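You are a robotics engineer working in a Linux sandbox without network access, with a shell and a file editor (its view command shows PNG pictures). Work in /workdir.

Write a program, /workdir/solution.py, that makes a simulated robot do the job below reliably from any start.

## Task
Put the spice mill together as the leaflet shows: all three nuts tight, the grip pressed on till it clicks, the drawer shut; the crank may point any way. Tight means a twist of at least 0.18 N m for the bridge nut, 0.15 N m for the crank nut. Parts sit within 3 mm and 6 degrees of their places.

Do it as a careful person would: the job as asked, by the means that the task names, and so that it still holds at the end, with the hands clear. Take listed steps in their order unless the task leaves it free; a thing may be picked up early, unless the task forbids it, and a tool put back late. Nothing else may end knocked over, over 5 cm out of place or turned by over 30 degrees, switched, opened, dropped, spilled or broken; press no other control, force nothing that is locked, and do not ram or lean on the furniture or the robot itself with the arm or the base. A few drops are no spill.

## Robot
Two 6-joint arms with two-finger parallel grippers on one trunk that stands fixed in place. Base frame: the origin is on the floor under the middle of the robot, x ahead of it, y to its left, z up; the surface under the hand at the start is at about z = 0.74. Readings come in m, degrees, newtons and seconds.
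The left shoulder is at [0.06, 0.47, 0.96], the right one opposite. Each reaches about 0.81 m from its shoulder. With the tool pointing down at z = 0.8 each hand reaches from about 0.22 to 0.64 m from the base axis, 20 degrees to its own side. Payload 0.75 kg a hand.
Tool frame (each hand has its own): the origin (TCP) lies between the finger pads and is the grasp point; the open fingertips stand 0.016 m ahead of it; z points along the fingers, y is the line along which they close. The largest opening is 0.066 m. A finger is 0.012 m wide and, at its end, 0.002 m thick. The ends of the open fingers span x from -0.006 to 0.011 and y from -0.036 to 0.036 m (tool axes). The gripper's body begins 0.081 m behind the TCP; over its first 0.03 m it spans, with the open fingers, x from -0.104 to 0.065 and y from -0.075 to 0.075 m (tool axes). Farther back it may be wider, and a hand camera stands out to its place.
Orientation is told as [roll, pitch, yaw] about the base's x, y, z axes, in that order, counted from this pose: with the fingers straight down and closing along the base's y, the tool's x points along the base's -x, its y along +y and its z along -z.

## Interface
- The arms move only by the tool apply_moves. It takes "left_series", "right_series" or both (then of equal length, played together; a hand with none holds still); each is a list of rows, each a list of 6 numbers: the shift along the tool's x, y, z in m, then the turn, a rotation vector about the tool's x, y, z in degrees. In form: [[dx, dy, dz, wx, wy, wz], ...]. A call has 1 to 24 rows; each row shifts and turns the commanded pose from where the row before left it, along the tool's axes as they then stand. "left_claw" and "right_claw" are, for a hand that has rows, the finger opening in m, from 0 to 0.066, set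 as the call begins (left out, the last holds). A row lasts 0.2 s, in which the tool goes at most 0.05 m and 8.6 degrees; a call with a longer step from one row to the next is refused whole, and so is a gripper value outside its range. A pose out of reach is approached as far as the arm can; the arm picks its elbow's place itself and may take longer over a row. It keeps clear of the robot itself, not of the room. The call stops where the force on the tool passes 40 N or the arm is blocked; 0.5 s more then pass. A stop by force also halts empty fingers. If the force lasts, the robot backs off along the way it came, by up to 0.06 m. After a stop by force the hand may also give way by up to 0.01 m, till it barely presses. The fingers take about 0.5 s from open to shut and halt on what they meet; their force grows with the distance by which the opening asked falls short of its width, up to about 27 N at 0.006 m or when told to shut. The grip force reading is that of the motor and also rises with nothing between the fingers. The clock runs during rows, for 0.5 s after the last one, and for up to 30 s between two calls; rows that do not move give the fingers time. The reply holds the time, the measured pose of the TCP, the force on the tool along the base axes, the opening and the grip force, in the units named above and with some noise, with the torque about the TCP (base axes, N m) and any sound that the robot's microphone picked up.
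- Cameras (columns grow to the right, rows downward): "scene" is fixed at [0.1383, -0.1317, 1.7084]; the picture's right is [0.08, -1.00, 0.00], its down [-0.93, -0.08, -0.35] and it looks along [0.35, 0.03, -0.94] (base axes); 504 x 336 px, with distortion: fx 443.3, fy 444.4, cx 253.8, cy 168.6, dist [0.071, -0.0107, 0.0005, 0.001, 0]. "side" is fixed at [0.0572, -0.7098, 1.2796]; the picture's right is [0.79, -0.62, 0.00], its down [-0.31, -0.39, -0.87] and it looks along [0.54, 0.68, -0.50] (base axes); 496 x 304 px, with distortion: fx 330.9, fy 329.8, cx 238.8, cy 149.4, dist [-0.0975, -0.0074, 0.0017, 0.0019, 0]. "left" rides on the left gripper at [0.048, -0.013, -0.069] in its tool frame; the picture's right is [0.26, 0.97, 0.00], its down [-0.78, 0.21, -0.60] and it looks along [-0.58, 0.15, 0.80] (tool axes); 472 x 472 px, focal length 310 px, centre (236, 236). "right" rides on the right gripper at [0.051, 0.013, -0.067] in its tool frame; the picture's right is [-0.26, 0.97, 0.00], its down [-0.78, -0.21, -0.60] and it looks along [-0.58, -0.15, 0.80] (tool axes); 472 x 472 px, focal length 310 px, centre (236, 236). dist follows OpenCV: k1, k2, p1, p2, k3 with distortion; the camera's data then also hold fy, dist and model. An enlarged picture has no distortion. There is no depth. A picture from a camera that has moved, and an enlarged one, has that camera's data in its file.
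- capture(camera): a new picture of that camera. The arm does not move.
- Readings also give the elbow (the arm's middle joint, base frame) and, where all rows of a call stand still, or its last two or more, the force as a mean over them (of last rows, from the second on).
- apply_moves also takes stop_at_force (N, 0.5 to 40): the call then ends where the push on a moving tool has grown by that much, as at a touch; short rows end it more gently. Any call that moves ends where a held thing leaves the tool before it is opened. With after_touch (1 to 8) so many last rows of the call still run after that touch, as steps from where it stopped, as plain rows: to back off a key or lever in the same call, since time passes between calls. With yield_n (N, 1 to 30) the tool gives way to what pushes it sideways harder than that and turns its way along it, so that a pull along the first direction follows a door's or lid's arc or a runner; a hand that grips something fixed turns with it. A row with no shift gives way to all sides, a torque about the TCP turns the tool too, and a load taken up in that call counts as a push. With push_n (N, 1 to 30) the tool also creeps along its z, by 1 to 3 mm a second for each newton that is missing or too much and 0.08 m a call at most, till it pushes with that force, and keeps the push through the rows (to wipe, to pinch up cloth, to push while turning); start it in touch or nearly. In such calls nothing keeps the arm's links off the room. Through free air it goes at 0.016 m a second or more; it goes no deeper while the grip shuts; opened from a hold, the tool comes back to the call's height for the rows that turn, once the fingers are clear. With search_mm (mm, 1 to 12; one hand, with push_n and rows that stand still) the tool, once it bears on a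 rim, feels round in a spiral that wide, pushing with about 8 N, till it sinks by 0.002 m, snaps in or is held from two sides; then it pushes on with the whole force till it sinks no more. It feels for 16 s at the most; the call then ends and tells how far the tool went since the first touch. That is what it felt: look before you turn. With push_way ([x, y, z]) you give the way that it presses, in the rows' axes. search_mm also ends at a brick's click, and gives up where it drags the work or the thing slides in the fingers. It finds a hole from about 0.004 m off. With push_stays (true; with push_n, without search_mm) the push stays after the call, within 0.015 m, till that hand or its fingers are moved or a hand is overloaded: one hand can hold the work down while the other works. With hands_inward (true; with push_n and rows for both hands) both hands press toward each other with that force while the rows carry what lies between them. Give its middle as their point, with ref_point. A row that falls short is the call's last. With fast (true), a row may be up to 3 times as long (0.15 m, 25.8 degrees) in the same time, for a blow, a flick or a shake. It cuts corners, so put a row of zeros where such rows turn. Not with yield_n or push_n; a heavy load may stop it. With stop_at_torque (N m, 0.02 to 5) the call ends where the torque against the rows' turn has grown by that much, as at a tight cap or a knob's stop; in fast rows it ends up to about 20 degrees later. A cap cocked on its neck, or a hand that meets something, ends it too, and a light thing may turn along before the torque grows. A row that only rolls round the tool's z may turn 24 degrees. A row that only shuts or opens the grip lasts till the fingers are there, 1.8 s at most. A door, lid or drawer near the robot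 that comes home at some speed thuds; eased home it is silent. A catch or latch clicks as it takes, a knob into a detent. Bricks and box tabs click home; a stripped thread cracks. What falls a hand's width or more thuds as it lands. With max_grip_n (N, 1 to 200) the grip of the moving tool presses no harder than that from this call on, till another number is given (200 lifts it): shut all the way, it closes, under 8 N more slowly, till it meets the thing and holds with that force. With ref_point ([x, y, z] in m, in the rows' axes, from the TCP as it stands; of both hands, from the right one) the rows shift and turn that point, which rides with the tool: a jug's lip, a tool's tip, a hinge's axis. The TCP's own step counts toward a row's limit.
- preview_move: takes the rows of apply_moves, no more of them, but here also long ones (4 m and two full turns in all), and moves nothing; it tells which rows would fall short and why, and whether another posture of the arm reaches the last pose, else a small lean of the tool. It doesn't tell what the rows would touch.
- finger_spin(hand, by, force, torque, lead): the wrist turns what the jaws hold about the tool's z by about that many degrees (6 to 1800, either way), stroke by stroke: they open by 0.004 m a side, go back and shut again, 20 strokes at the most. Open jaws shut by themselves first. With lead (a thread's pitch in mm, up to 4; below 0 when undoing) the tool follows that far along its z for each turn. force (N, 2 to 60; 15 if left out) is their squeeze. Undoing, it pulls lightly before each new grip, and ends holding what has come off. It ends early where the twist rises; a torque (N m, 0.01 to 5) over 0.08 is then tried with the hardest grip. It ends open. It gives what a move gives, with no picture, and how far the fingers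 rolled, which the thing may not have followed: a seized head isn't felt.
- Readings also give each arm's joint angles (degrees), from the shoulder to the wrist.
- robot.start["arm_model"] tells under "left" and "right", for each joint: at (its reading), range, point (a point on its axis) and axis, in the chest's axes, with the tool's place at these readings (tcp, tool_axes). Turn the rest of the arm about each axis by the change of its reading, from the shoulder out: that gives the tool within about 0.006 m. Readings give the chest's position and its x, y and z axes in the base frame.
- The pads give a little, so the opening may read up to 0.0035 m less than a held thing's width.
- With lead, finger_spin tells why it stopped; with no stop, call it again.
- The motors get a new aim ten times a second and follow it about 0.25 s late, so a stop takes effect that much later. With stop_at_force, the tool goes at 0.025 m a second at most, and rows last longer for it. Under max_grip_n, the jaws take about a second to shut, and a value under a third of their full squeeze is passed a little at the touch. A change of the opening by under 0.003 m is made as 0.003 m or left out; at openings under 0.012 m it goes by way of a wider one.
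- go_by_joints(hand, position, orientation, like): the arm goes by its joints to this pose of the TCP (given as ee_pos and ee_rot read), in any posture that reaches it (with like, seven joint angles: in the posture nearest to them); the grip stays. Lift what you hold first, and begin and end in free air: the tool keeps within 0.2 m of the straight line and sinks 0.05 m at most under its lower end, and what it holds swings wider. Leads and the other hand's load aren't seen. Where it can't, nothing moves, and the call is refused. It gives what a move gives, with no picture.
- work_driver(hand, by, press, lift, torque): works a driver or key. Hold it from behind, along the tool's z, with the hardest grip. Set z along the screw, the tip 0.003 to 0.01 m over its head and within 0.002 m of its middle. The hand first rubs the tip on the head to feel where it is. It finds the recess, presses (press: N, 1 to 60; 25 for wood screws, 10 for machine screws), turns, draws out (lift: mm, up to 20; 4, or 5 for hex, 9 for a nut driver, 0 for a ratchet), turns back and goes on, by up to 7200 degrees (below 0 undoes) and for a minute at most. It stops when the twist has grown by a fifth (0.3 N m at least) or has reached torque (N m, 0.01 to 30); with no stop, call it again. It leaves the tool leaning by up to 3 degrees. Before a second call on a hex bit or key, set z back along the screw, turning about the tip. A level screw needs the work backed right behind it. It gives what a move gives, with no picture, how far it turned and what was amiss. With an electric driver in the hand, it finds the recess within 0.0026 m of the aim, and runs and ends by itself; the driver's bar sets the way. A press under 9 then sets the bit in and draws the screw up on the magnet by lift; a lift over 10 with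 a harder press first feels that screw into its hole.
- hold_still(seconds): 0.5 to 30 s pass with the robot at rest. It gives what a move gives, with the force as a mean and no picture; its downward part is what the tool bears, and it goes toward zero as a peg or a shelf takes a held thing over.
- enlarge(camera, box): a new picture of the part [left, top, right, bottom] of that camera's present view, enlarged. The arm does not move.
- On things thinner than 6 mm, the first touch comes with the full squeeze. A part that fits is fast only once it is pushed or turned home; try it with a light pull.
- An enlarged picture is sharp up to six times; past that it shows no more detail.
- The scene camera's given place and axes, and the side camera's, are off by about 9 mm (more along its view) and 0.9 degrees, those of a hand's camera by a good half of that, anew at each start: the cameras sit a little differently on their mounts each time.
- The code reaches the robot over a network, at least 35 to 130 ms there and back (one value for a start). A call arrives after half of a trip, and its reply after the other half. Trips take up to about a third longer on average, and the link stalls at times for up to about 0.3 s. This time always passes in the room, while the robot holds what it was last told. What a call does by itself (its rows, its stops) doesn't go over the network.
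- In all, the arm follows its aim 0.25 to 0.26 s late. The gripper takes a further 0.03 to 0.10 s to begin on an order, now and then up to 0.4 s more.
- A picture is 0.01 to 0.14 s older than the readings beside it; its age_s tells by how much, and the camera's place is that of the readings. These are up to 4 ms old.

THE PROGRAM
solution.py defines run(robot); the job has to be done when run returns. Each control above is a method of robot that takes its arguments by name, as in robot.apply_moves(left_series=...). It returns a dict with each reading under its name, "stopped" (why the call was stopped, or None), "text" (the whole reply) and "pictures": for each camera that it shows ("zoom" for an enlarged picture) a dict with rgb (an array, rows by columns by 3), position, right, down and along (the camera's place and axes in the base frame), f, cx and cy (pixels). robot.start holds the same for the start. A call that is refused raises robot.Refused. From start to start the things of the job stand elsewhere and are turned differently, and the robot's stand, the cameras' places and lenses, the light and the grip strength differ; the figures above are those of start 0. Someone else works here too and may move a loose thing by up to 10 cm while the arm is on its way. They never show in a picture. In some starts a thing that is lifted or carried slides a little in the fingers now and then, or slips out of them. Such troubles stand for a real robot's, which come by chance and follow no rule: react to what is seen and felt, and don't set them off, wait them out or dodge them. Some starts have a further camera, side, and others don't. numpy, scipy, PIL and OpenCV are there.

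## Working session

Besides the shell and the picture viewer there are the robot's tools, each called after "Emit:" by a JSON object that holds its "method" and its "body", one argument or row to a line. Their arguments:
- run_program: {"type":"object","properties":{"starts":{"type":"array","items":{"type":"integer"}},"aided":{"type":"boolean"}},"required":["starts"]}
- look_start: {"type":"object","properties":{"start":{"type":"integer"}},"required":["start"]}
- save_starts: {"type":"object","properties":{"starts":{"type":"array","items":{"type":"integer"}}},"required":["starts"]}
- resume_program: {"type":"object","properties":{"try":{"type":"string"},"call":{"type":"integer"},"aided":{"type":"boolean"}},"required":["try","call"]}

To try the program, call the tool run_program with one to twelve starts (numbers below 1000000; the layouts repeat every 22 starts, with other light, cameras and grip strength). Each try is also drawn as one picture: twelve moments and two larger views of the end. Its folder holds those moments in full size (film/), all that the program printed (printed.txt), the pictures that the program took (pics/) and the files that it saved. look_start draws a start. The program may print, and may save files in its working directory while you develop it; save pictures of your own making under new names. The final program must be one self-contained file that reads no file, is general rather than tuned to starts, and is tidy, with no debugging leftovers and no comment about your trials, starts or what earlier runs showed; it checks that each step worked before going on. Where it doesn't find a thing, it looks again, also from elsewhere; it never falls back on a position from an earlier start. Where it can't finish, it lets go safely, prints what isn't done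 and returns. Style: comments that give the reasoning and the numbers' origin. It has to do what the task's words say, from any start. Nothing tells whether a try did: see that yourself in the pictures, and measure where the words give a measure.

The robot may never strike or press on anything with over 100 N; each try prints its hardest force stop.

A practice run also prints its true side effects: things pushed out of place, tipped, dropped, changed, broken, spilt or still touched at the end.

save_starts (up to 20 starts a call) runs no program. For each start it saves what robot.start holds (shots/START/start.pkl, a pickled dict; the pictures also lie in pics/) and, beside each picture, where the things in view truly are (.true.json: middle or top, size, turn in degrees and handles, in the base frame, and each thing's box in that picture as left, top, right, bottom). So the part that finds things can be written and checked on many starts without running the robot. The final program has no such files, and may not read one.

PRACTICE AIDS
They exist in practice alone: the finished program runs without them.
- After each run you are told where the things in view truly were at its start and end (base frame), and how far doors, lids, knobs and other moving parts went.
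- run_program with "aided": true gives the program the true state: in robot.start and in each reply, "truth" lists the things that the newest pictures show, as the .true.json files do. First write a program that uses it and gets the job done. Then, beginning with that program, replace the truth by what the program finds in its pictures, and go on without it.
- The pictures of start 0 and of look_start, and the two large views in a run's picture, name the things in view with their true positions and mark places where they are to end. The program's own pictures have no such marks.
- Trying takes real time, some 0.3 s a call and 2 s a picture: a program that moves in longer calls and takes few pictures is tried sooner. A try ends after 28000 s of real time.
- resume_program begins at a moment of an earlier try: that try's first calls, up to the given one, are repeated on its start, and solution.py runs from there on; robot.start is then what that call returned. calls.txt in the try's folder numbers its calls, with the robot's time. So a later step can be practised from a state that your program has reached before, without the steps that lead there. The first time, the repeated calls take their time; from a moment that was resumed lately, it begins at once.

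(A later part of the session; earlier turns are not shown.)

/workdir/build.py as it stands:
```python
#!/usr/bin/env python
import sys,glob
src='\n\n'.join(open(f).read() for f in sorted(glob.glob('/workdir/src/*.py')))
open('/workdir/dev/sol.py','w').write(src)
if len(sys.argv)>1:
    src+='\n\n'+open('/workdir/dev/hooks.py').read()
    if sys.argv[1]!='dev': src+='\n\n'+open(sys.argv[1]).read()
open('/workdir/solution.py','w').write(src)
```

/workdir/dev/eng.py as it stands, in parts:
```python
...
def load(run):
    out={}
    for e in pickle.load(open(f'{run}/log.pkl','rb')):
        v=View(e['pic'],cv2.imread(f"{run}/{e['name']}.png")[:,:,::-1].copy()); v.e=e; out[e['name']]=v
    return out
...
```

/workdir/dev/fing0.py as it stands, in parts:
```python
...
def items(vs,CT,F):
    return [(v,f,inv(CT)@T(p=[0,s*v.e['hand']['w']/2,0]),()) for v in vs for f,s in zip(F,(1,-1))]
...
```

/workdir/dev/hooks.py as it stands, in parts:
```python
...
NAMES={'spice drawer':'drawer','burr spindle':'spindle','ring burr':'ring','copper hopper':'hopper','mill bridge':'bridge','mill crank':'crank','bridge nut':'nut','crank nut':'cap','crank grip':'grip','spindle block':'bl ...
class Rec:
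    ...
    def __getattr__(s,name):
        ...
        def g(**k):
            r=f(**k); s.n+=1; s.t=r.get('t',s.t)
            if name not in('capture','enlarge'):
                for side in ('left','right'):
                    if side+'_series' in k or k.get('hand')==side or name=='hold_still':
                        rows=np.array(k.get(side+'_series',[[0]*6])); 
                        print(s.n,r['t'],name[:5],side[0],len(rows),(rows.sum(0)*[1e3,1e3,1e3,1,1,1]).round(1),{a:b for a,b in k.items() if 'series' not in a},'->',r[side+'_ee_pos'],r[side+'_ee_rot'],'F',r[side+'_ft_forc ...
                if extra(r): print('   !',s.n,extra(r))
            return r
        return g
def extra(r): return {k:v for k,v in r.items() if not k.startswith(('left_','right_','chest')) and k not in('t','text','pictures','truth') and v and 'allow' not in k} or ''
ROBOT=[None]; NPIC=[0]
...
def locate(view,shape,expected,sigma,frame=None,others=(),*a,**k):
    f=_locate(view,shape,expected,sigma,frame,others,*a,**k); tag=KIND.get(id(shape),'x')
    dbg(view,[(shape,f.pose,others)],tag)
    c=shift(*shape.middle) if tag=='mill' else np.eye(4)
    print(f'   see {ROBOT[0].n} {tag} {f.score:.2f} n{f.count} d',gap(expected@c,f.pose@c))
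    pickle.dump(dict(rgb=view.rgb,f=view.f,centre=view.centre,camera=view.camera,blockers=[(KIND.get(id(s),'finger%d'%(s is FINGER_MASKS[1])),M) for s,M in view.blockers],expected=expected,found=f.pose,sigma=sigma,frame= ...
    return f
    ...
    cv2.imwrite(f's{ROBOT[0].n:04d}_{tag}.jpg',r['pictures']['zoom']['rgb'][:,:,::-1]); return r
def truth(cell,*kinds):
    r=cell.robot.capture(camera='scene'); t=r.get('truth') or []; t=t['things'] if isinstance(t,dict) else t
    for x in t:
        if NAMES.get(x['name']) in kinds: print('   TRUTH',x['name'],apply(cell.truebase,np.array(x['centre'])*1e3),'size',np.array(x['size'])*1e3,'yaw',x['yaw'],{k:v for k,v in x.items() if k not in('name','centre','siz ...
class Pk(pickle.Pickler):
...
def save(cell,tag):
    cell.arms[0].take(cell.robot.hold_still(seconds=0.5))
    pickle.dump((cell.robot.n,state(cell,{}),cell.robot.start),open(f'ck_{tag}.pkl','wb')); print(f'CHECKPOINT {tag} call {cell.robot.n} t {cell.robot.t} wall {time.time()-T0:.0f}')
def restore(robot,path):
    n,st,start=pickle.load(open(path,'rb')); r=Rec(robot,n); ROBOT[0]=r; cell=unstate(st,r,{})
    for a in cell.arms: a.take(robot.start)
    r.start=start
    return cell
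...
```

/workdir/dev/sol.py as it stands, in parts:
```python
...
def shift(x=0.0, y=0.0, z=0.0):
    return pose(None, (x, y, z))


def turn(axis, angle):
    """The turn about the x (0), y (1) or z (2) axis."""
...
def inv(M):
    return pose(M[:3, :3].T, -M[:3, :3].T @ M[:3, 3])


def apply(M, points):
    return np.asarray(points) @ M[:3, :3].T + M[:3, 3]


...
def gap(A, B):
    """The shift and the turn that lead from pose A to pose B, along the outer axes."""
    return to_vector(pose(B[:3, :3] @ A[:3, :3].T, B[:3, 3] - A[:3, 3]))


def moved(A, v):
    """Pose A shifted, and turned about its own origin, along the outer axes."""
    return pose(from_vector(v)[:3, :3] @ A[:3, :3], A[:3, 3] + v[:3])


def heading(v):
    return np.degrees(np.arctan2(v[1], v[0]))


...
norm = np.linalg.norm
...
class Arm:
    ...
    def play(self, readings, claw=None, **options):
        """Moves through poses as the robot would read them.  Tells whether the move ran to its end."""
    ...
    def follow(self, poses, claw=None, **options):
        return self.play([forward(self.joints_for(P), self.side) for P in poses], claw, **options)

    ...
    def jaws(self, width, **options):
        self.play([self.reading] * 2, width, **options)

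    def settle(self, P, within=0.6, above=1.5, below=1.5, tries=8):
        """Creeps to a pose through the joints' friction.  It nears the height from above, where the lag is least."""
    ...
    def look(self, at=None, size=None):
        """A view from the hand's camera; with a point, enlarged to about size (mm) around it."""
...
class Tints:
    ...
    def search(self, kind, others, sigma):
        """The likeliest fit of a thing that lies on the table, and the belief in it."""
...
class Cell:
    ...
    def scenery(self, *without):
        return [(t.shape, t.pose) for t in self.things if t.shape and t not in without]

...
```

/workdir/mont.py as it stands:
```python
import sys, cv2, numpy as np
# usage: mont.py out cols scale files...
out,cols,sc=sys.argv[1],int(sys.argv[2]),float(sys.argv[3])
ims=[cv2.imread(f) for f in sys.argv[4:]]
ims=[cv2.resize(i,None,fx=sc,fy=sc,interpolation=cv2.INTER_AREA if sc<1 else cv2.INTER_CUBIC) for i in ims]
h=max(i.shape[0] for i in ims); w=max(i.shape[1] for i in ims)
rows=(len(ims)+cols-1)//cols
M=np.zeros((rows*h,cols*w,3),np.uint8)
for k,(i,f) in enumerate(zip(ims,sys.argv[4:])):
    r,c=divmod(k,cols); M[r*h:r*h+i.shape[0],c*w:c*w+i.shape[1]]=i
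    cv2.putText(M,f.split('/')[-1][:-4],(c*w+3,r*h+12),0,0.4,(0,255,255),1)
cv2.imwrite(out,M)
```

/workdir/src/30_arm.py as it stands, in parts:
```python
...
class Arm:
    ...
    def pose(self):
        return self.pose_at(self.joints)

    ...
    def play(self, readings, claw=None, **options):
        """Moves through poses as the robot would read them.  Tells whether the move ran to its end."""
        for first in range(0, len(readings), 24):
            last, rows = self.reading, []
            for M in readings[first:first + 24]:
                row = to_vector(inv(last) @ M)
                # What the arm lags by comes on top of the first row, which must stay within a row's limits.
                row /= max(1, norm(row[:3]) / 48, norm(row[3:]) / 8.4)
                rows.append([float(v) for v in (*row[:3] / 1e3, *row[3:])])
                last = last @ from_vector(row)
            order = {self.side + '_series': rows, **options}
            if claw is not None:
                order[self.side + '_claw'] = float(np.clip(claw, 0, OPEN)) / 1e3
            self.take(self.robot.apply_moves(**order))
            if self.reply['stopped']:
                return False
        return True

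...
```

```bash
cd /workdir && sed -i "s/and v and 'allow' not in k}/and v and 'allow' not in k and 'so far' not in k}/" dev/hooks.py && grep -v "so far': '[0-9], the hardest at [0-9]* N'}$" runs/021_start9/printed.txt | grep -v "268.77" | sed -n 13,90p | cut -c1-200
```

```text
PLAN nut left 0.6 0.9 [-4.5   0.   18.79] 30 [  0.  48. 122.   0.   0. -80.]
   see 377 nut 0.87 n253 d [ 1.24  0.69  0.16  0.05  0.01 -0.  ]
   see 379 nut 0.86 n362 d [ 0.21 -0.17 -0.01 -0.04 -0.03 -0.  ]
before [-0.13 -1.15 -0.68 -0.09  0.07 -0.06]
width 24.5 [ 0.63 -1.66 -0.97 -0.39 -0.2   0.04]
   see 395 nut 0.85 n371 d [-0.23 -0.26 -0.51 -0.07 -0.22 -0.28]
-4.0 100
CHECKPOINT nut_held call 396 t 489.3 wall 31
    sink [-1.28 -1.93  0.56 -0.36 -0.17 -0.3 ] 1.1 [ 0.3 -0.4  0.8]
   see 402 mill 0.92 n86 d [-0.1   0.87 -0.59  0.06 -0.16 -0.  ]
   see 403 nut 0.89 n370 d [-0.05 -0.02 -0.03 -0.    0.09  0.28]
    sink [-0.99 -1.07  0.34  0.18  0.1  -0.1 ] 0 [ 0.  -1.8  0. ]
    sink [ 0.88 -0.21  7.38  0.09 -0.02 -0.1 ] 0.5 [-0.6 -0.2  0.9]
    sink [ 0.35 -0.19  4.3   0.11 -0.04 -0.05] 1.4 [-1.9  0.1  2.9]
    sink [ 0.54 -0.15  4.03 -0.   -0.56 -0.24] 5.2 [-2.3  1.1 10. ]
    sink [ 0.62 -0.2   3.95 -0.19 -0.66 -0.42] 8.1 [-6.2  2.6 13.4]
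    sink [ 1.15  0.04  3.33 -0.44 -0.96 -0.34] 10.5 [-6.2  4.8 12.9]
    wiggle [ 1.48 -0.11  2.71 -0.52 -1.05 -0.17] 7.4 [-7.   4.8 12.2]
    sink [ 1.5  -0.1   2.62 -0.52 -1.06 -0.27] 10.3 [-8.1  4.9 14. ]
LEFT 2.6205370843524918 10.270982162902015
   see 413 nut 0.88 n382 d [-2.61  0.32  1.42  0.71  1.27 -0.29]
part at [ -0.59  47.93 128.73   0.16   0.22  -4.58]
   TRUTH bridge nut [  0.23  47.67 136.  ] size [26. 26. 16.] yaw -19.0 {'tilt': 0, 'foot_top_z': [0.868, 0.884]}
CHECKPOINT nut_on call 415 t 514.5 wall 62
turned [-1.7  1.   8.9] [ 0.01 -0.13  0.1 ]
   see 417 nut 0.86 n376 d [0.3  1.73 2.48 0.52 0.26 0.94]
part at [   1.05   48.19  128.69   -0.15    0.04 -102.94]
   TRUTH bridge nut [  0.23  47.67 136.  ] size [26. 26. 16.] yaw -118.0 {'tilt': 0, 'foot_top_z': [0.868, 0.884]}
back [-15.07   4.04 -30.85   2.     1.53  -1.78]
   see 421 nut 0.87 n295 d [ 0.12 -0.38 -0.52  0.17  0.02 -0.  ]
free at [  0.11  47.62 128.17   0.17   0.02  -0.  ]
   ! 424 {'stopped': 'stopped in row 4 (left hand): the force on the tool passed its limit at 40 N (the readings are from after the stop); the commanded pose is now the measured one', 'stops so far': 
   ! 428 {'stopped': 'stopped in row 8 (left hand): the force on the tool passed its limit at 44 N (the readings are from after the stop); the commanded pose is now the measured one', 'stops so far': 
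settled [-17.47  -9.17 -16.65   1.68   2.38  -1.53]
width 0.0
turned [-4.2  1.  -1.3] [-0.04 -0.02  0.01]
   see 432 nut 0.03 n87 d [ 0.18  0.07  0.74 -0.33 -0.19  0.25]
part at [ 16.26  60.7  151.34   0.89  -2.88 -97.89]
   TRUTH bridge nut [  0.23  47.67 136.  ] size [26. 26. 16.] yaw -155.0 {'tilt': 0, 'foot_top_z': [0.868, 0.884]}
back [-33.44   1.02 -13.72   2.5    0.61   0.11]
   see 436 nut 0.24 n289 d [-0.56  1.41 -3.32 -1.11  0.46 -0.  ]
free at [ -0.57  49.41 148.01  -1.11   0.46   0.  ]
settled [-2.48  0.39 -3.21  0.7   0.17 -0.28]
width 0.0
turned [-4.   2.4 -0.2] [ 0.01 -0.06 -0.01]
   see 447 nut 0.07 n140 d [ 0.07  0.06  0.    0.87 -0.58 -0.11]
part at [  1.76  45.66 156.58   0.67   0.87 -99.91]
   TRUTH bridge nut [  0.23  47.67 136.  ] size [26. 26. 16.] yaw -155.0 {'tilt': 0, 'foot_top_z': [0.868, 0.884]}
back [ 0.1   3.34  0.51  0.95 -0.43 -0.12]
   see 451 nut 0.18 n306 d [ 0.37 -2.3   3.03  1.3  -0.59 -0.  ]
free at [  0.38  45.7  159.61   1.3   -0.59  -0.  ]
settled [-0.15 -0.6  -0.89  0.17  0.17 -0.01]
width 0.0
turned [-3.7  2.   0.4] [ 0.04 -0.04  0.02]
   see 456 nut 0.06 n35 d [-0.21 -0.64  2.13  3.73 -1.08 -0.  ]
part at [  -3.68   46.    161.64    4.09    0.94 -100.2 ]
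   TRUTH bridge nut [  0.23  47.67 136.  ] size [26. 26. 16.] yaw -155.0 {'tilt': 0, 'foot_top_z': [0.868, 0.884]}
back [ 1.03  0.98 -6.43 -0.29 -0.24 -0.2 ]
   see 460 nut 0.20 n301 d [-2.4   2.11 -2.96 -0.31  0.61  0.  ]
free at [ -2.41  50.1  158.68  -0.31   0.61   0.  ]
settled [ 1.27 -0.11  3.11 -0.32 -0.38  0.08]
width 0.0
turned [-4.6  2.3 -0.5] [ 0.   -0.02  0.04]
   see 471 nut 0.06 n170 d [-1.28 -2.81  4.54  0.26 -0.51 -0.08]
part at [   0.35   45.01  174.83    0.99   -0.33 -100.47]
   TRUTH bridge nut [  0.23  47.67 136.  ] size [26. 26. 16.] yaw -155.0 {'tilt': 0, 'foot_top_z': [0.868, 0.884]}
back [ 3.47  1.84  1.8   0.45 -1.13 -0.33]
   see 475 nut 0.19 n301 d [-0.56 -2.02 -2.42 -0.66 -0.13 -0.  ]
free at [ -0.56  45.97 172.41  -0.66  -0.13   0.  ]
settled [ 0.45  0.63 -0.82  0.1   0.06  0.26]
width 0.0
turned [-3.7  2.  -0.5] [-0.02 -0.09 -0.01]
   see 480 nut 0.05 n213 d [-1.15 -1.46 -1.11 -4.43  0.4   0.12]
part at [ -5.68  44.15 170.9   -4.45  -3.3  -99.83]
   TRUTH bridge nut [  0.23  47.67 136.  ] size [26. 26. 16.] yaw -155.0 {'tilt': 0, 'foot_top_z': [0.868, 0.884]}
back [ 1.59  0.81  3.19  0.3  -0.09 -0.28]
   see 484 nut 0.18 n305 d [ 0.64 -2.26  0.31  0.23 -1.11 -0.  ]
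free at [  0.64  45.74 171.21   0.23  -1.11   0.  ]
```

```bash
cd /workdir && awk '$1>=404 && $1<=424' runs/021_start9/moves.txt | cut -c1-260; python mont.py /tmp/m.png 3 0.5 runs/021_start9/d0403_nut.jpg runs/021_start9/d0413_nut.jpg runs/021_start9/d0417_nut.jpg runs/021_start9/d0421_nut.jpg runs/021_start9/d0402_mill.jpg  runs/021_start9/d0432_nut.jpg
```

```text
404 500.2 apply l 4 [ 1.9  2.6  3.6 -0.4 -0.1  0.2] {} -> [0.5326, 0.1122, 0.9006] [2.7, -34.3, -8.8] F [0.0, -1.8, 0.0] T [0.02, 0.1, 0.07] w 0.0243 32.3 
405 501.0 apply l 1 [-0.7  1.2  0.5  0.1 -0.1 -0.2] {} -> [0.5334, 0.1133, 0.9001] [2.7, -34.3, -8.7] F [-0.6, 0.1, -0.1] T [0.05, 0.07, 0.04] w 0.0243 32.7 
406 502.2 apply l 3 [ 2.2 -0.3  3.4  0.2 -0.1 -0. ] {} -> [0.5344, 0.1129, 0.8966] [2.6, -34.4, -8.8] F [-0.6, -0.2, 0.9] T [0.05, 0.08, 0.05] w 0.0243 32.5 
407 503.4 apply l 3 [ 3.1 -0.2  2.8  0.1  0.  -0.1] {} -> [0.5338, 0.1128, 0.8935] [2.6, -34.4, -8.8] F [-1.9, 0.1, 2.9] T [0.05, 0.15, 0.02] w 0.0243 32.5 
408 504.8 apply l 3 [ 2.7 -0.1  3.1  0.1  0.1 -0.1] {} -> [0.5338, 0.1126, 0.8933] [2.5, -34.9, -9.0] F [-2.3, 1.1, 10.0] T [0.18, 0.08, 0.06] w 0.0243 32.8 
409 505.8 apply l 2 [ 1.8 -0.2  2.5  0.   0.   0. ] {} -> [0.5338, 0.1125, 0.8932] [2.3, -35.0, -9.1] F [-6.2, 2.6, 13.4] T [0.21, 0.17, 0.07] w 0.0243 32.1 
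410 506.8 apply l 2 [ 1.8 -0.2  2.4  0.   0.   0. ] {} -> [0.5342, 0.1126, 0.8926] [2.0, -35.3, -8.9] F [-6.2, 4.8, 12.9] T [0.21, 0.16, 0.07] w 0.0243 32.3 
411 512.2 apply l 24 [-0. -0.  0. -0. -0.  0.] {} -> [0.5345, 0.1124, 0.892] [1.9, -35.4, -8.7] F [-7.0, 4.8, 12.2] T [0.12, 0.08, -0.01] w 0.0241 32.3 
412 513.2 apply l 2 [ 1.8 -0.2  2.4  0.   0.   0. ] {} -> [0.5345, 0.1124, 0.8919] [1.9, -35.4, -8.8] F [-8.1, 4.9, 14.0] T [0.18, 0.14, 0.03] w 0.0241 31.8 
415 514.5 hold_ l 1 [0. 0. 0. 0. 0. 0.] {'seconds': 0.5} -> [0.5346, 0.1124, 0.8919] [1.9, -35.4, -8.7] F [-8.9, 5.4, 14.0] T [0.13, 0.13, 0.01] w 0.0241 31.8 
415 514.5 hold_ r 1 [0. 0. 0. 0. 0. 0.] {'seconds': 0.5} -> [0.2965, -0.5608, 1.1325] [1.6, -3.0, -20.3] F [0.1, -0.2, 0.3] T [-0.05, 0.03, -0.01] w 0.0395 0.0 
416 518.2 apply l 15 [16.2  1.4  8.  50.8  3.4 83.3] {'stop_at_torque': 0.15} -> [0.5308, 0.1196, 0.8745] [1.8, -27.7, -105.3] F [-1.7, 1.0, 8.9] T [0.01, -0.13, 0.1] w 0.0241 31.5 
419 519.8 apply l 2 [0. 0. 0. 0. 0. 0.] {'left_claw': 0.04} -> [0.5283, 0.1222, 0.8634] [0.3, -27.0, -105.1] F [-2.2, 0.2, -0.1] T [-0.05, -0.03, 0.05] w 0.0401 0.0 
420 523.2 apply l 13 [-19.4  -2.2  -5.7 -50.7  -5.2 -83.2] {} -> [0.5166, 0.1166, 0.8628] [4.7, -32.1, -11.9] F [-29.2, 20.2, 6.1] T [0.04, 0.18, -0.51] w 0.0378 0.0 
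422 528.4 apply l 22 [-34.9   1.6 -25.5   0.1  -1.8  -2.9] {} -> [0.516, 0.1143, 0.8702] [4.5, -30.5, -10.3] F [-23.5, 13.0, -17.3] T [0.49, 0.21, -0.36] w 0.0391 0.1 
423 532.6 apply l 18 [-30.    2.9 -17.7   1.   -3.5  -1.6] {} -> [0.5161, 0.1143, 0.8713] [4.9, -30.5, -10.8] F [-28.2, 15.6, -21.2] T [0.54, 0.33, -0.42] w 0.0391 0.0 
424 533.9 apply l 17 [-29.2   2.9 -16.5   1.1  -3.4  -2. ] {} -> [0.5157, 0.1145, 0.8709] [5.1, -30.2, -10.8] F [-1.6, 0.5, -2.3] T [0.02, 0.01, -0.06] w 0.0401 0.2 {'stopped': 'stopped in row 4 (left hand): the force on the tool passed its limit at 40 N (the 
```

View /tmp/m.png

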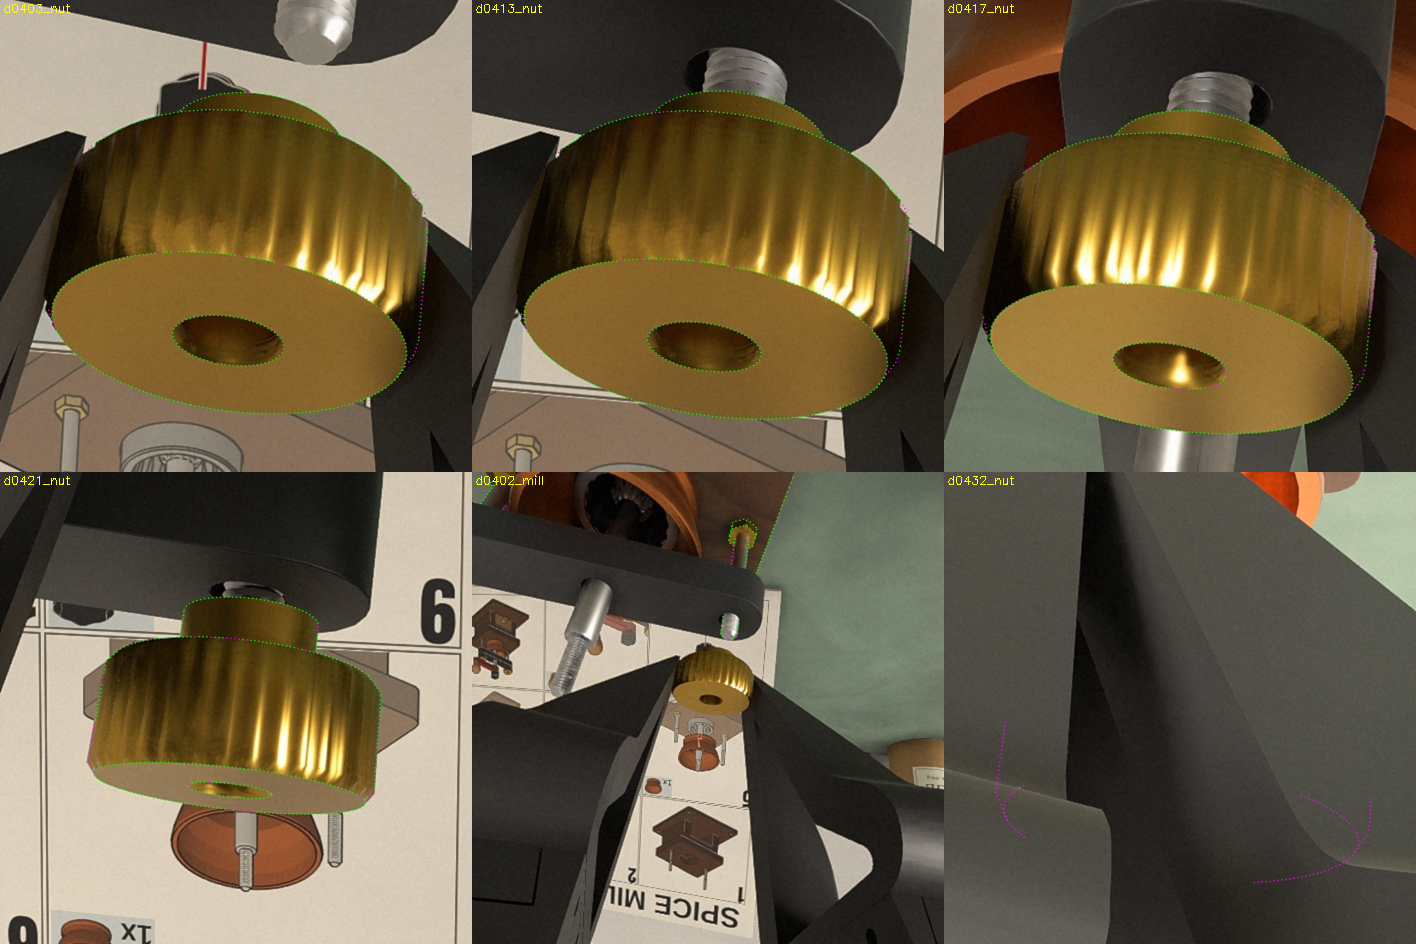

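```bash
cd /workdir && python - <<'EOF'
import re,glob,numpy as np
np.set_printoptions(precision=2,suppress=True,linewidth=200)
for f in sorted(glob.glob('runs/*/moves.txt')):
    F=[];T=[]
    for l in open(f):
        m=re.search(r"F (\[.*?\]) T (\[.*?\])",l)
        if m: F.append(eval(m.group(1))); T.append(eval(m.group(2)))
    if F: F=np.array(F);T=np.array(T); print(f,len(F),'Fz',np.percentile(F[:,2],[1,10,50,90,97]),'Fxy',np.percentile(np.hypot(F[:,0],F[:,1]),[50,90,97]),'Tz',np.percentile(T[:,2],[3,50,97]))
EOF
grep -h "sink\|wiggle\|LEFT" runs/01[5-8]_start9/printed.txt | cut -c1-100 | awk 'NR<=75'
```

```text
runs/014_start9/moves.txt 45 Fz [-1.5  -1.06  0.4   1.22  1.84] Fxy [2.75 5.85 6.33] Tz [-0.06  0.    0.05]
runs/015_start9/moves.txt 139 Fz [-3.37 -2.2  -0.3   1.3   4.16] Fxy [1.7  4.68 6.45] Tz [-0.05  0.    0.04]
runs/016_start9/moves.txt 104 Fz [-2.19 -1.47 -0.3   0.9   1.28] Fxy [1.14 2.93 3.48] Tz [-0.03  0.    0.04]
runs/017_start9/moves.txt 66 Fz [-0.67  0.    0.7   1.55  1.9 ] Fxy [0.97 2.33 2.85] Tz [-0.03  0.01  0.05]
runs/018_start9/moves.txt 4 Fz [-1.13 -0.54  1.35  1.7   1.7 ] Fxy [0.77 1.91 2.24] Tz [-0.02  0.02  0.03]
runs/019_start9/moves.txt 136 Fz [-3.6  -1.65 -0.2   1.55  2.98] Fxy [1.94 4.7  6.11] Tz [-0.06  0.    0.06]
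runs/021_start9/moves.txt 113 Fz [-18.97  -2.18  -0.2    1.6   12.65] Fxy [ 2.91  6.65 25.03] Tz [-0.36  0.    0.07]
    sink [ 0.14 -0.86 13.48  0.04 -0.1  -0.08] 2.1 [-3.   1.8 -1.4]
    sink [ 0.82 -1.68 12.63 -0.16 -0.3   0.06] 4.3 [ 0.9  0.1 -0.4]
    sink [ 0.68 -1.03  9.74 -0.16 -0.32  0.01] 2.2 [ 1.5 -1.1  0.3]
    sink [ 0.19 -1.14  6.89 -0.08 -0.12 -0.03] 1.2 [-1.1  1.1  1.5]
    sink [ 0.3  -1.14  6.79 -0.08 -0.12 -0.03] 4.1 [-3.2  2.3  4.4]
    sink [ 1.85 -1.69  6.74 -0.61 -0.36 -0.36] 7.0 [-2.4  1.4  4.4]
    sink [ 2.38 -1.99  6.66 -0.75 -0.36 -0.4 ] 10.0 [-1.1  1.2  7.4]
LEFT 6.663372845179282 9.95203110934964
    sink [ 0.86 -0.37 14.95  0.01  0.04  0.08] 0.0 [ 3.3 -2.7 -2.4]
    sink [ 0.86 -0.45 13.82  0.01 -0.05  0.13] 1.9 [ 0.4 -1.  -1.6]
    sink [ 1.08 -0.72 10.8  -0.08 -0.15  0.29] 0.9 [ 2.4 -1.2  2.7]
    sink [ 1.62 -1.46 14.42 -0.4  -0.55  0.08] 7.5 [-2.8  2.9 -1.3]
    sink [ 1.64 -1.61 11.29 -0.41 -0.65  0.06] 3.7 [ 1.7 -1.8  5.6]
    sink [ 1.55 -1.71 11.37 -0.49 -0.74  0.28] 6.8 [-2.9  2.1  1.3]
    sink [ 1.66 -2.1  11.37 -0.5  -0.74  0.16] 9.8 [-1.7  0.1  4.6]
LEFT 11.37393936610107 9.787975780492285
    sink [ 0.48  0.69 15.22  0.24 -0.02  0.14] 4.6 [-0.5  2.3 -1.2]
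    sink [ 1.78 -0.5  15.74 -0.14 -0.44  0.09] 8.1 [-0.4  0.8 -2.4]
    sink [ 2.5  -1.62 14.32 -0.45 -0.67 -0.16] 9.7 [-0.1 -0.5 -0.6]
LEFT 14.322481787559937 9.721796362070833
```

```bash
cd /workdir && head -c 1500 runs/021_start9/calls.txt; echo; tail -n 3 runs/021_start9/calls.txt | cut -c1-600; wc runs/021_start9/calls.txt; python - <<'EOF'
import pickle
n,st,start=pickle.load(open('/workdir/runs/021_start9/ck_nut_on.pkl','rb'))
print(st['arms'][0]['reply']['text'])
EOF
```

```text
1 4.0 s apply_moves
2 8.2 s apply_moves
3 8.3 s enlarge
4 8.4 s enlarge
5 8.5 s enlarge
6 8.6 s enlarge
7 8.6 s enlarge
8 8.7 s enlarge
9 8.8 s enlarge
10 8.9 s enlarge
11 9.0 s enlarge
12 9.8 s enlarge
13 10.0 s enlarge
14 10.1 s enlarge
15 10.2 s enlarge
16 10.3 s enlarge
17 10.4 s enlarge
18 10.4 s enlarge
19 10.5 s enlarge
20 10.6 s enlarge
21 10.9 s capture
22 16.5 s apply_moves
23 17.7 s apply_moves
24 17.8 s capture
25 19.0 s apply_moves
26 19.1 s capture
27 20.3 s apply_moves
28 20.4 s capture
29 22.5 s apply_moves
30 23.3 s apply_moves
31 23.4 s capture
32 25.9 s apply_moves
33 26.9 s apply_moves
34 27.0 s capture
35 30.0 s apply_moves
36 30.8 s apply_moves
37 30.9 s capture
38 33.0 s apply_moves
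39 34.2 s apply_moves
40 34.3 s capture
41 37.2 s apply_moves
42 37.9 s apply_moves
43 38.0 s capture
44 40.7 s apply_moves
45 41.7 s apply_moves
46 41.8 s capture
47 44.6 s apply_moves
48 45.4 s apply_moves
49 45.5 s capture
50 50.1 s apply_moves
51 55.0 s apply_moves
52 56.2 s apply_moves
53 56.2 s capture
54 57.8 s apply_moves
55 57.9 s capture
56 59.1 s apply_moves
57 59.2 s capture
58 61.4 s apply_moves
59 62.3 s apply_moves
60 62.4 s capture
61 65.2 s apply_moves
62 66.4 s apply_moves
63 66.4 s capture
64 69.1 s apply_moves
65 69.8 s apply_moves
66 69.9 s capture
67 71.8 s apply_moves
68 72.8 s apply_moves
69 72.9 s capture
70 75.4 s apply_moves
71 76.6 s apply_moves
72 76.7 s capture
73 79.3 s apply_moves
74 80.1 s apply_moves
75 80.2 s capture
76 83.3 s apply_moves
7
511 657.1 s apply_moves
512 658.3 s apply_moves
513 659.4 s hold_still
  513  2052 11590 runs/021_start9/calls.txt
t: 514.5
left_ee_pos: [0.5346, 0.1124, 0.8919]
left_ee_rot: [1.9, -35.4, -8.7]
left_ft_force: [-8.9, 5.4, 14.0]
left_mean force: [-8.79, 5.73, 14.11]
left_wrist_torque: [0.13, 0.13, 0.01]
left_gripper_width: 0.0241
left_grasp_force: 31.8
left_joint angles: [44.0, 35.4, 0.0, 77.2, -32.0, 43.0, 54.8]
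left_elbow: [0.2199, 0.316, 1.1702]
right_ee_pos: [0.2965, -0.5608, 1.1325]
right_ee_rot: [1.6, -3.0, -20.3]
right_ft_force: [0.1, -0.2, 0.3]
right_mean force: [0.12, 0.16, 0.02]
right_wrist_torque: [-0.05, 0.03, -0.01]
right_gripper_width: 0.0395
right_grasp_force: 0.0
right_joint angles: [-22.3, -20.3, 0.0, 96.8, 1.7, 100.6, -1.8]
right_elbow: [0.0149, -0.4518, 1.2617]
chest position: [-0.0004, 0.0, 0.9602]
chest axes: [[1.0, 0.0, 0.0005], [0.0, 1.0, -0.0001], [-0.0005, 0.0001, 1.0]]
```

```bash
cd /workdir && python - <<'EOF'
p='dev/hooks.py'; s=open(p).read()
s=s.replace("""            r=f(**k); s.n+=1; s.t=r.get('t',s.t)
""","""            r=f(**k); s.n+=1; s.t=r.get('t',s.t); s.text=r.get('text','')
""")
s=s.replace("""def truth(cell,*kinds):""","""def truth(cell,*kinds,near=1e9):""")
s=s.replace("""        if NAMES.get(x['name']) in kinds: print('   TRUTH',x['name'],apply(cell.truebase,np.array(x['centre'])*1e3),'size',np.array(x['size'])*1e3,'yaw',x['yaw'],{k:v for k,v in x.items() if k not in('name','centre','size','yaw','box')})""",
"""        p=apply(cell.truebase,np.array(x['centre'])*1e3)
        if NAMES.get(x['name']) in kinds and norm(p[:2])<near: print('   TRUTH',x['name'],p,'yaw',x['yaw'],{k:v for k,v in x.items() if k not in('name','centre','size','yaw','box','foot_top_z') and v})""")
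open(p,'w').write(s)
EOF
cat > dev/x6.py <<'EOF'
def run(robot):
    c=restore(robot,'/workdir/runs/021_start9/ck_nut_on.pkl')
    seat=shift(0,48,122); hold=c.hold; arm=hold.arm; nut=arm.held[0]; seen=c.seen; axis=seen@seat; hi=-4; span=112
    def st(tag): print(tag,gap(axis@shift(z=6)@turn(2,hi)@hold.grasp.pose,arm.pose)[:3],arm.force,arm.torque,round(c.robot.t))
    st('start'); arm.play([arm.reading]*5,yield_n=1); st('yielded'); print([l for l in c.robot.text.split('\n') if not l.startswith(('left','right','chest'))])
    arm.play([arm.reading]*5,yield_n=1); st('yielded')
    z=6
    for k in range(12):
        start=arm.pose
        ok=arm.follow([shift(z=-a/360)@axis@turn(2,-a)@inv(axis)@start for a in np.linspace(0,span,15)[1:]],stop_at_torque=0.15)
        a=heading((inv(axis)@arm.pose)[:2,2]); H=lambda a,up=0: axis@shift(z=z+up)@turn(2,a)@hold.grasp.pose
        print('turned',round(a),gap(H(a),arm.pose)[:3],arm.force,arm.torque,'w',arm.width); arm.held=None
        arm.jaws(42); print('opened',gap(H(a),arm.pose)[:3],arm.force)
        arm.follow([H(b,min(14,7*i+7)) for i,b in enumerate(np.linspace(a,hi,15))]); print('back',gap(H(hi),arm.pose),arm.force)
        nut.pose=axis@shift(z=z); view=arm.look(nut.middle,45); f=locate(view,nut.shape,nut.pose,(.3,.3,1,1,1,.1),others=c.scenery(nut)); z=(inv(axis)@f.pose)[2,3]; print('Z',round(z,2))
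        n=c.robot.n; arm.settle(H(hi),1,2.5,1.5); print('settled',c.robot.n-n,gap(H(hi),arm.pose),round(c.robot.t))
        arm.jaws(0); truth(c,'nut',near=90)
        if not ok: break
    c.z=z
    save(c,'nut8')
EOF
./build.py dev/x6.py
```

```text
(no output)
```

Emit:
{"method": "resume_program", "body": {
  "try": "021_start9",
  "call": 415,
  "aided": true
}}

```text
start 9: the program ran to its end; ended at 712 s after 142 calls; force stops 0; side effects: mill nut1 is still touched; picture: runs/022_start9/film.png
truly, at the start (base frame, m): spice drawer middle [0.352, 0.106, 0.756], turned 100.0 degrees; burr spindle middle [0.499, 0.277, 0.805], turned -103.0 degrees; ring burr middle [0.298, 0.246, 0.753], turned -163.0 degrees; copper hopper middle [0.479, 0.4, 0.757], turned -138.0 degrees; mill bridge middle [0.352, -0.193, 0.747], turned 40.0 degrees; mill crank middle [0.503, -0.181, 0.752], turned 138.0 degrees; bridge nut middle [0.427, -0.095, 0.748], turned -69.0 degrees; bridge nut middle [0.268, -0.071, 0.748], turned 22.0 degrees; crank nut middle [0.507, -0.082, 0.749], turned -9.0 degrees; crank grip middle [0.291, 0.023, 0.752], turned -125.0 degrees; spindle block middle [0.499, 0.277, 0.749], turned -103.0 degrees
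truly, at the end (base frame, m): spice drawer middle [0.352, 0.106, 0.756], turned 100.0 degrees; burr spindle middle [0.537, 0.08, 0.845], turned -123.0 degrees; ring burr middle [0.536, 0.08, 0.811], turned -57.0 degrees; copper hopper middle [0.536, 0.081, 0.831], turned 160.0 degrees; mill bridge middle [0.537, 0.079, 0.855], turned 90.0 degrees; mill crank middle [0.503, -0.181, 0.752], turned 138.0 degrees; bridge nut middle [0.537, 0.128, 0.872], turned 78.0 degrees; bridge nut middle [0.268, -0.071, 0.748], turned 22.0 degrees; crank nut middle [0.507, -0.082, 0.749], turned -9.0 degrees; crank grip middle [0.291, 0.023, 0.752], turned -125.0 degrees; spindle block middle [0.492, 0.279, 0.749], turned -103.0 degrees; leaflet middle [0.777, 0.001, 0.873], turned -74.0 degrees; cacao vial middle [0.527, -0.62, 0.784], turned -69.0 degrees
 [-4.1  1.8 -0.2]
back [-0.47  0.93 13.75 -0.12 -0.01 -0.19] [-1.9  2.2 -0.7]
   see 481 nut 0.77 n312 d [-0.59  0.05 -0.78  0.2   0.14  0.  ]
Z 4.83
settled 7 [-0.21  0.64 -1.07  0.13  0.01 -0.01] 616
   TRUTH bridge nut [  0.23  47.67 134.  ] yaw 28.0 {}
turned -115 [ 1.26  0.17 -1.44] [-3.3  0.7  1. ] [-0.04 -0.13  0.02] w 24.9
opened [ 1.5   1.16 -3.16] [-2.9  1.3 -0.2]
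back [-0.57  4.97 13.57  0.23  0.26  0.02] [-2.8  3.   0.5]
   see 494 nut 0.80 n314 d [-0.72 -0.06 -0.21  0.18  0.19  0.  ]
Z 4.62
settled 6 [ 0.07 -0.47  0.67 -0.04  0.14 -0.05] 633
   TRUTH bridge nut [  0.23  47.67 134.  ] yaw -84.0 {}
turned -115 [ 0.96 -0.6   1.09] [-3.2  2.5  0.2] [-0.15 -0.17  0.04] w 24.299999999999997
opened [ 1.04 -0.59  0.97] [ 2.  -0.6  0.2]
back [-0.8   0.96 18.26 -0.4  -0.39 -0.13] [-2.2  2.6 -0.6]
   see 506 nut 0.76 n312 d [-0.74 -0.12 -0.1   0.2   0.08 -0.  ]
Z 4.52
settled 5 [-0.08 -0.16 -1.34 -0.03  0.03  0.09] 649
   TRUTH bridge nut [  0.23  47.67 133.  ] yaw 167.0 {}
turned -115 [ 1.31 -0.04 -1.32] [-0.5  0.9 -0.8] [-0.18 -0.23  0.01] w 24.299999999999997
opened [-0.4   0.66 -4.84] [ 2.1 -0.4  0.7]
back [-2.67  0.71 15.33 -0.18  0.01 -0.03] [-3.   2.6  0.1]
   see 517 nut 0.77 n313 d [-0.7  -0.09 -0.26  0.18  0.15  0.  ]
Z 4.26
settled 5 [ 0.36 -0.7  -0.35  0.04 -0.18  0.05] 664
   TRUTH bridge nut [  0.23  47.67 133.  ] yaw 52.0 {}
turned -115 [ 0.8  -0.75 -0.52] [ 1.  -2.5 -0.4] [-0.1  -0.18  0.03] w 24.9
opened [-1.32  1.06 -0.81] [-3.5  1.3 -0.9]
back [-0.22  2.48 15.41 -0.54 -0.19  0.09] [-1.8  2.1  0. ]
   see 528 nut 0.80 n310 d [-0.81 -0.2  -0.31  0.2   0.14 -0.  ]
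Z 3.95
settled 8 [ 0.26 -0.24  0.43  0.05  0.13  0.01] 682
   TRUTH bridge nut [  0.23  47.67 133.  ] yaw -61.0 {}
turned -115 [ 0.84 -0.63  0.6 ] [-5.   1.5 -1.1] [-0.05 -0.14  0.07] w 24.9
opened [ 1.57 -1.33  5.41] [-1.7  0.5  0.3]
back [-0.16  2.13 17.95 -0.46 -0.27  0.22] [-2.9  2.4  0.5]
   see 542 nut 0.76 n311 d [-0.61 -0.01 -0.5   0.22  0.11 -0.  ]
Z 3.45
settled 4 [ 0.81  0.14  0.43  0.11  0.   -0.22] 697
   TRUTH bridge nut [  0.23  47.67 133.  ] yaw -172.0 {}
turned -114 [ 0.91 -0.21 -0.47] [ 0.6 -0.5  0.8] [-0.17 -0.11  0.03] w 24.299999999999997
opened [ 0.21  0.87 -0.87] [-3.8  2.6 -0.4]
back [-1.51  1.69 14.77 -0.29 -0.02 -0.36] [-2.9  2.3 -0.2]
   see 552 nut 0.82 n313 d [-0.75 -0.17 -0.17  0.17  0.18 -0.  ]
Z 3.28
settled 2 [-0.67  0.31  0.18  0.42  0.32  0.31] 709
   TRUTH bridge nut [  0.23  47.67 132.  ] yaw 78.0 {}
CHECKPOINT nut8 call 557 t 711.7 wall 222
```

```bash
cd /workdir && head -32 runs/022_start9/printed.txt | cut -c1-220; grep "^Z" runs/022_start9/printed.txt | tr '\n' ' '; awk '$1>=482 && $1<=500' runs/022_start9/moves.txt | cut -c1-190
```

```text
start [ 3.52  0.1  -1.71] [-9.2  4.9 15.3] [0.14 0.16 0.04] 0
yielded [ 3.52  0.1  -1.81] [-8.7  5.8 14.4] [0.15 0.15 0.05] 516
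['t: 516.1']
yielded [ 3.52  0.1  -1.81] [-7.4  6.  13.8] [0.15 0.14 0.02] 518
turned -117 [-0.42 -4.72 -4.93] [-4.7  3.6  9.1] [-0.04 -0.03  0.08] w 24.1
opened [ -1.2   -2.58 -15.48] [-2.6  1.1  0.6]
back [-3.1   2.38 10.15  0.27  0.45 -0.17] [-3.1  2.5  1.1]
   see 421 nut 0.80 n311 d [-0.79  0.12  0.86  0.18  0.13  0.  ]
Z 6.87
settled 7 [ 0.19 -0.32  0.63  0.02 -0.16  0.01] 533
   TRUTH bridge nut [  0.23  47.67 136.  ] yaw -130.0 {}
turned -114 [ 0.87 -0.62  0.68] [-1.4  0.7 -0.9] [-0.09 -0.16  0.03] w 24.7
opened [-0.35  0.31 -1.3 ] [-3.6  1.5  0.5]
back [-0.59  2.52 12.86  0.04  0.27 -0.32] [-4.   2.6 -0.3]
   see 434 nut 0.75 n313 d [-0.57 -0.08 -0.33  0.2   0.12  0.  ]
Z 6.54
settled 3 [-0.38 -0.48 -1.22 -0.07 -0.28 -0.19] 546
   TRUTH bridge nut [  0.23  47.67 135.  ] yaw 118.0 {}
turned -115 [ 1.49  0.39 -1.59] [ 1.1  0.1 -0.3] [-0.09 -0.23  0.01] w 24.9
opened [ 0.77  0.68 -1.95] [-0.3  0.4  0.3]
back [-3.82  0.96 12.55 -0.07  0.2   0.02] [-2.3  1.6 -1. ]
   see 443 nut 0.79 n310 d [-0.75 -0.06 -0.45  0.12  0.15 -0.  ]
Z 6.1
settled 8 [ 1.    0.65 -0.18  0.21  0.03  0.2 ] 565
   TRUTH bridge nut [  0.23  47.67 135.  ] yaw 6.0 {}
turned -114 [ 0.92 -0.19  1.1 ] [-1.9  0.2 -4.2] [ 0.02 -0.21  0.04] w 24.299999999999997
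opened [ 1.53 -2.34  6.51] [ 2.9 -1.4  0.2]
back [-1.76 -0.18 20.64 -0.4  -0.36 -0.08] [-2.3  2.6  0.1]
   see 457 nut 0.79 n311 d [-0.69 -0.   -0.23  0.16  0.11 -0.  ]
Z 5.87
settled 8 [-1.08  1.2  -1.88  0.56  0.39 -0.1 ] 584
   TRUTH bridge nut [  0.23  47.67 135.  ] yaw -104.0 {}
Z 6.87 Z 6.54 Z 6.1 Z 5.87 Z 5.61 Z 4.83 Z 4.62 Z 4.52 Z 4.26 Z 3.95 Z 3.45 Z 3.28 482 610.7 apply l 6 [ 5.7 -1.6  8.5 -0.1  0.  -0.1] {} -> [0.5338, 0.1129, 0.9014] [2.6, -34.5, -8.6] F [0.2, -0.4, 1.0] T [0.04, 0.02, 0.02] w 0.0418 0.0 
483 612.1 apply l 4 [ 5.2 -0.2  4.1  0.   0.5  0.2] {} -> [0.5325, 0.1122, 0.8958] [2.4, -34.3, -8.2] F [-0.1, 0.4, 1.4] T [0.03, 0.04, 0.03] w 0.0418 0.0 
484 613.1 apply l 2 [2.  0.8 1.6 0.1 0.2 0.5] {} -> [0.5306, 0.1121, 0.8929] [2.9, -33.7, -9.4] F [-0.1, -0.5, 1.6] T [0.07, 0.03, 0.0] w 0.0418 0.0 
485 613.9 apply l 1 [-0.9  1.2  0.6 -0.1 -0.3 -0.5] {} -> [0.5308, 0.1129, 0.8925] [2.7, -34.0, -8.7] F [0.8, -1.1, 0.8] T [0.02, 0.01, 0.04] w 0.0418 0.0 
486 614.7 apply l 1 [-0.8  0.3  0.6  0.1 -0.   0.1] {} -> [0.5308, 0.1129, 0.8923] [2.7, -33.9, -8.7] F [-1.1, -0.2, 0.4] T [0.05, 0.0, 0.03] w 0.0418 0.0 
487 615.5 apply l 1 [-0.8  0.3  0.5  0.1 -0.1  0.1] {} -> [0.532, 0.1118, 0.8926] [2.4, -34.3, -9.0] F [-0.1, -0.4, 1.0] T [0.02, 0.06, 0.03] w 0.0418 0.1 
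488 616.3 apply l 1 [ 0.3  1.3 -0.2 -0.4  0.3 -0.2] {} -> [0.5316, 0.1137, 0.8913] [2.8, -34.0, -8.9] F [-1.3, 1.2, 1.3] T [-0.06, 0.04, 0.01] w 0.0418 0.0 
489 617.5 apply l 2 [0. 0. 0. 0. 0. 0.] {'left_claw': 0.0} -> [0.5311, 0.1133, 0.8913] [2.7, -33.9, -9.1] F [-0.4, -0.6, 3.1] T [0.0, -0.02, 0.07] w 0.0249 32.8 
491 621.0 apply l 14 [15.9  8.8  9.2 54.5  2.4 94.7] {'stop_at_torque': 0.15} -> [0.5333, 0.124, 0.8758] [1.5, -25.2, -117.3] F [-3.3, 0.7, 1.0] T [-0.04, -0.13, 0.02] w 0.0249 33.2 
492 622.2 apply l 2 [0. 0. 0. 0. 0. 0.] {'left_claw': 0.042} -> [0.5336, 0.125, 0.8741] [1.1, -25.0, -117.0] F [-2.9, 1.3, -0.2] T [-0.04, -0.02, 0.02] w 0.042 0.1 
493 625.9 apply l 15 [-25.1  -6.1 -23.5 -54.8  -2.5 -94.7] {} -> [0.5317, 0.1186, 0.906] [3.0, -33.8, -8.8] F [-2.8, 3.0, 0.5] T [-0.03, -0.01, -0.04] w 0.042 0.0 
495 627.9 apply l 6 [ 4.9 -5.6  8.2  0.4 -0.4 -0.1] {} -> [0.532, 0.1133, 0.8955] [2.8, -33.6, -8.6] F [-2.0, 3.0, 0.8] T [0.03, 0.05, 0.05] w 0.042 0.1 
496 628.9 apply l 2 [ 1.4 -0.3  1.8  0.3 -0.4  0.1] {} -> [0.5345, 0.1112, 0.8961] [2.5, -34.8, -8.6] F [1.3, 0.3, 1.3] T [0.04, 0.04, 0.03] w 0.042 0.0 
497 630.1 apply l 3 [ 4.   1.5  0.7 -0.   0.8  0.2] {} -> [0.5305, 0.1133, 0.8897] [2.8, -34.0, -8.8] F [-0.1, 0.6, -0.3] T [-0.04, 0.0, -0.02] w 0.042 0.0 
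498 631.1 apply l 2 [-2.9  0.1 -1.9  0.1 -0.  -0. ] {} -> [0.5287, 0.113, 0.8885] [2.8, -33.4, -9.3] F [-1.7, 0.5, -0.2] T [0.05, -0.02, 0.03] w 0.042 0.1 
499 632.2 apply l 3 [-5.2  0.7 -2.2 -0.1 -0.6 -0.4] {} -> [0.5313, 0.112, 0.8926] [2.6, -33.9, -8.9] F [-2.6, 1.8, -0.8] T [-0.03, -0.06, -0.02] w 0.042 0.0 
500 633.0 apply l 1 [-0.3  1.2  0.2 -0.1 -0.1 -0.1] {} -> [0.5319, 0.1127, 0.8928] [2.6, -33.9, -8.8] F [0.5, -0.8, -0.7] T [0.01, 0.0, 0.0] w 0.042 0.0 
```

```bash
cd /workdir && python - <<'EOF'
p='src/30_arm.py'; s=open(p).read()
s=s.replace("""                row /= max(1, norm(row[:3]) / 48, norm(row[3:]) / 8.4)
""","""                row /= max(1, max(norm(row[:3]) / 48, norm(row[3:]) / 8.4) / (3 if options.get('fast') else 1))
""")
open(p,'w').write(s)
EOF
cat > dev/x7.py <<'EOF'
def run(robot):
    c=restore(robot,'/workdir/runs/022_start9/ck_nut8.pkl')
    seat=shift(0,48,122); hold=c.hold; arm=hold.arm; nut=[t for t in c.things if t.kind=='nut' and t.pose[2,3]>100][0]; seen=c.seen; axis=seen@seat; hi=2; span=120
    z=c.z; bias=np.zeros(6); tight=0
    H=lambda a,up=0: axis@shift(z=z+up)@turn(2,a)@hold.grasp.pose
    for k in range(20):
        start=arm.pose; a0=heading((inv(axis)@arm.pose)[:2,2]); fast=z>0.8
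        ok=arm.follow([start]*3+[axis@turn(2,-a)@inv(axis)@start for a in np.linspace(0,span,9 if fast else 17)[1:]],0,**(dict(fast=True) if fast else dict(stop_at_torque=(0.1,0.2,0.3,0.45,0.7)[tight])))
        a=heading((inv(axis)@arm.pose)[:2,2]); z=max(0,z-(a0-a)/360)
        print('turned',round(a0-a),gap(H(a),arm.pose)[:3],arm.force,arm.torque,'w',round(arm.width,1))
        if not fast: truth(c,'nut',near=90)
        if not ok: tight+=1; print(c.robot.text.split('\n')[0:2]); save(c,'tight%d'%tight)
        arm.follow([arm.pose]*3+[moved(H(b,u),bias*(i+1)/11) for i,(b,u) in enumerate(zip(np.interp(range(11),(0,8),(a,hi)),(8,12,12,12,12,12,12,12,10,6,2)))],42,fast=True)
        e=gap(arm.pose,H(hi)); bias+=0.6*e; print('back',-e,arm.force)
        if k%4==3 or not ok:
            nut.pose=axis@shift(z=z); view=arm.look(nut.middle,45); f=locate(view,nut.shape,nut.pose,(.3,.3,1,1,1,.1),others=c.scenery(nut)); print('Z',round(z,2),(inv(axis)@f.pose)[2,3])
        n=c.robot.n; arm.settle(H(hi),2,2.5,1.5); print('settled',c.robot.n-n,gap(H(hi),arm.pose)[:3],round(c.robot.t))
        if tight==5: break
    truth(c,'nut',near=90)
EOF
./build.py dev/x7.py
```

```text
(no output)
```

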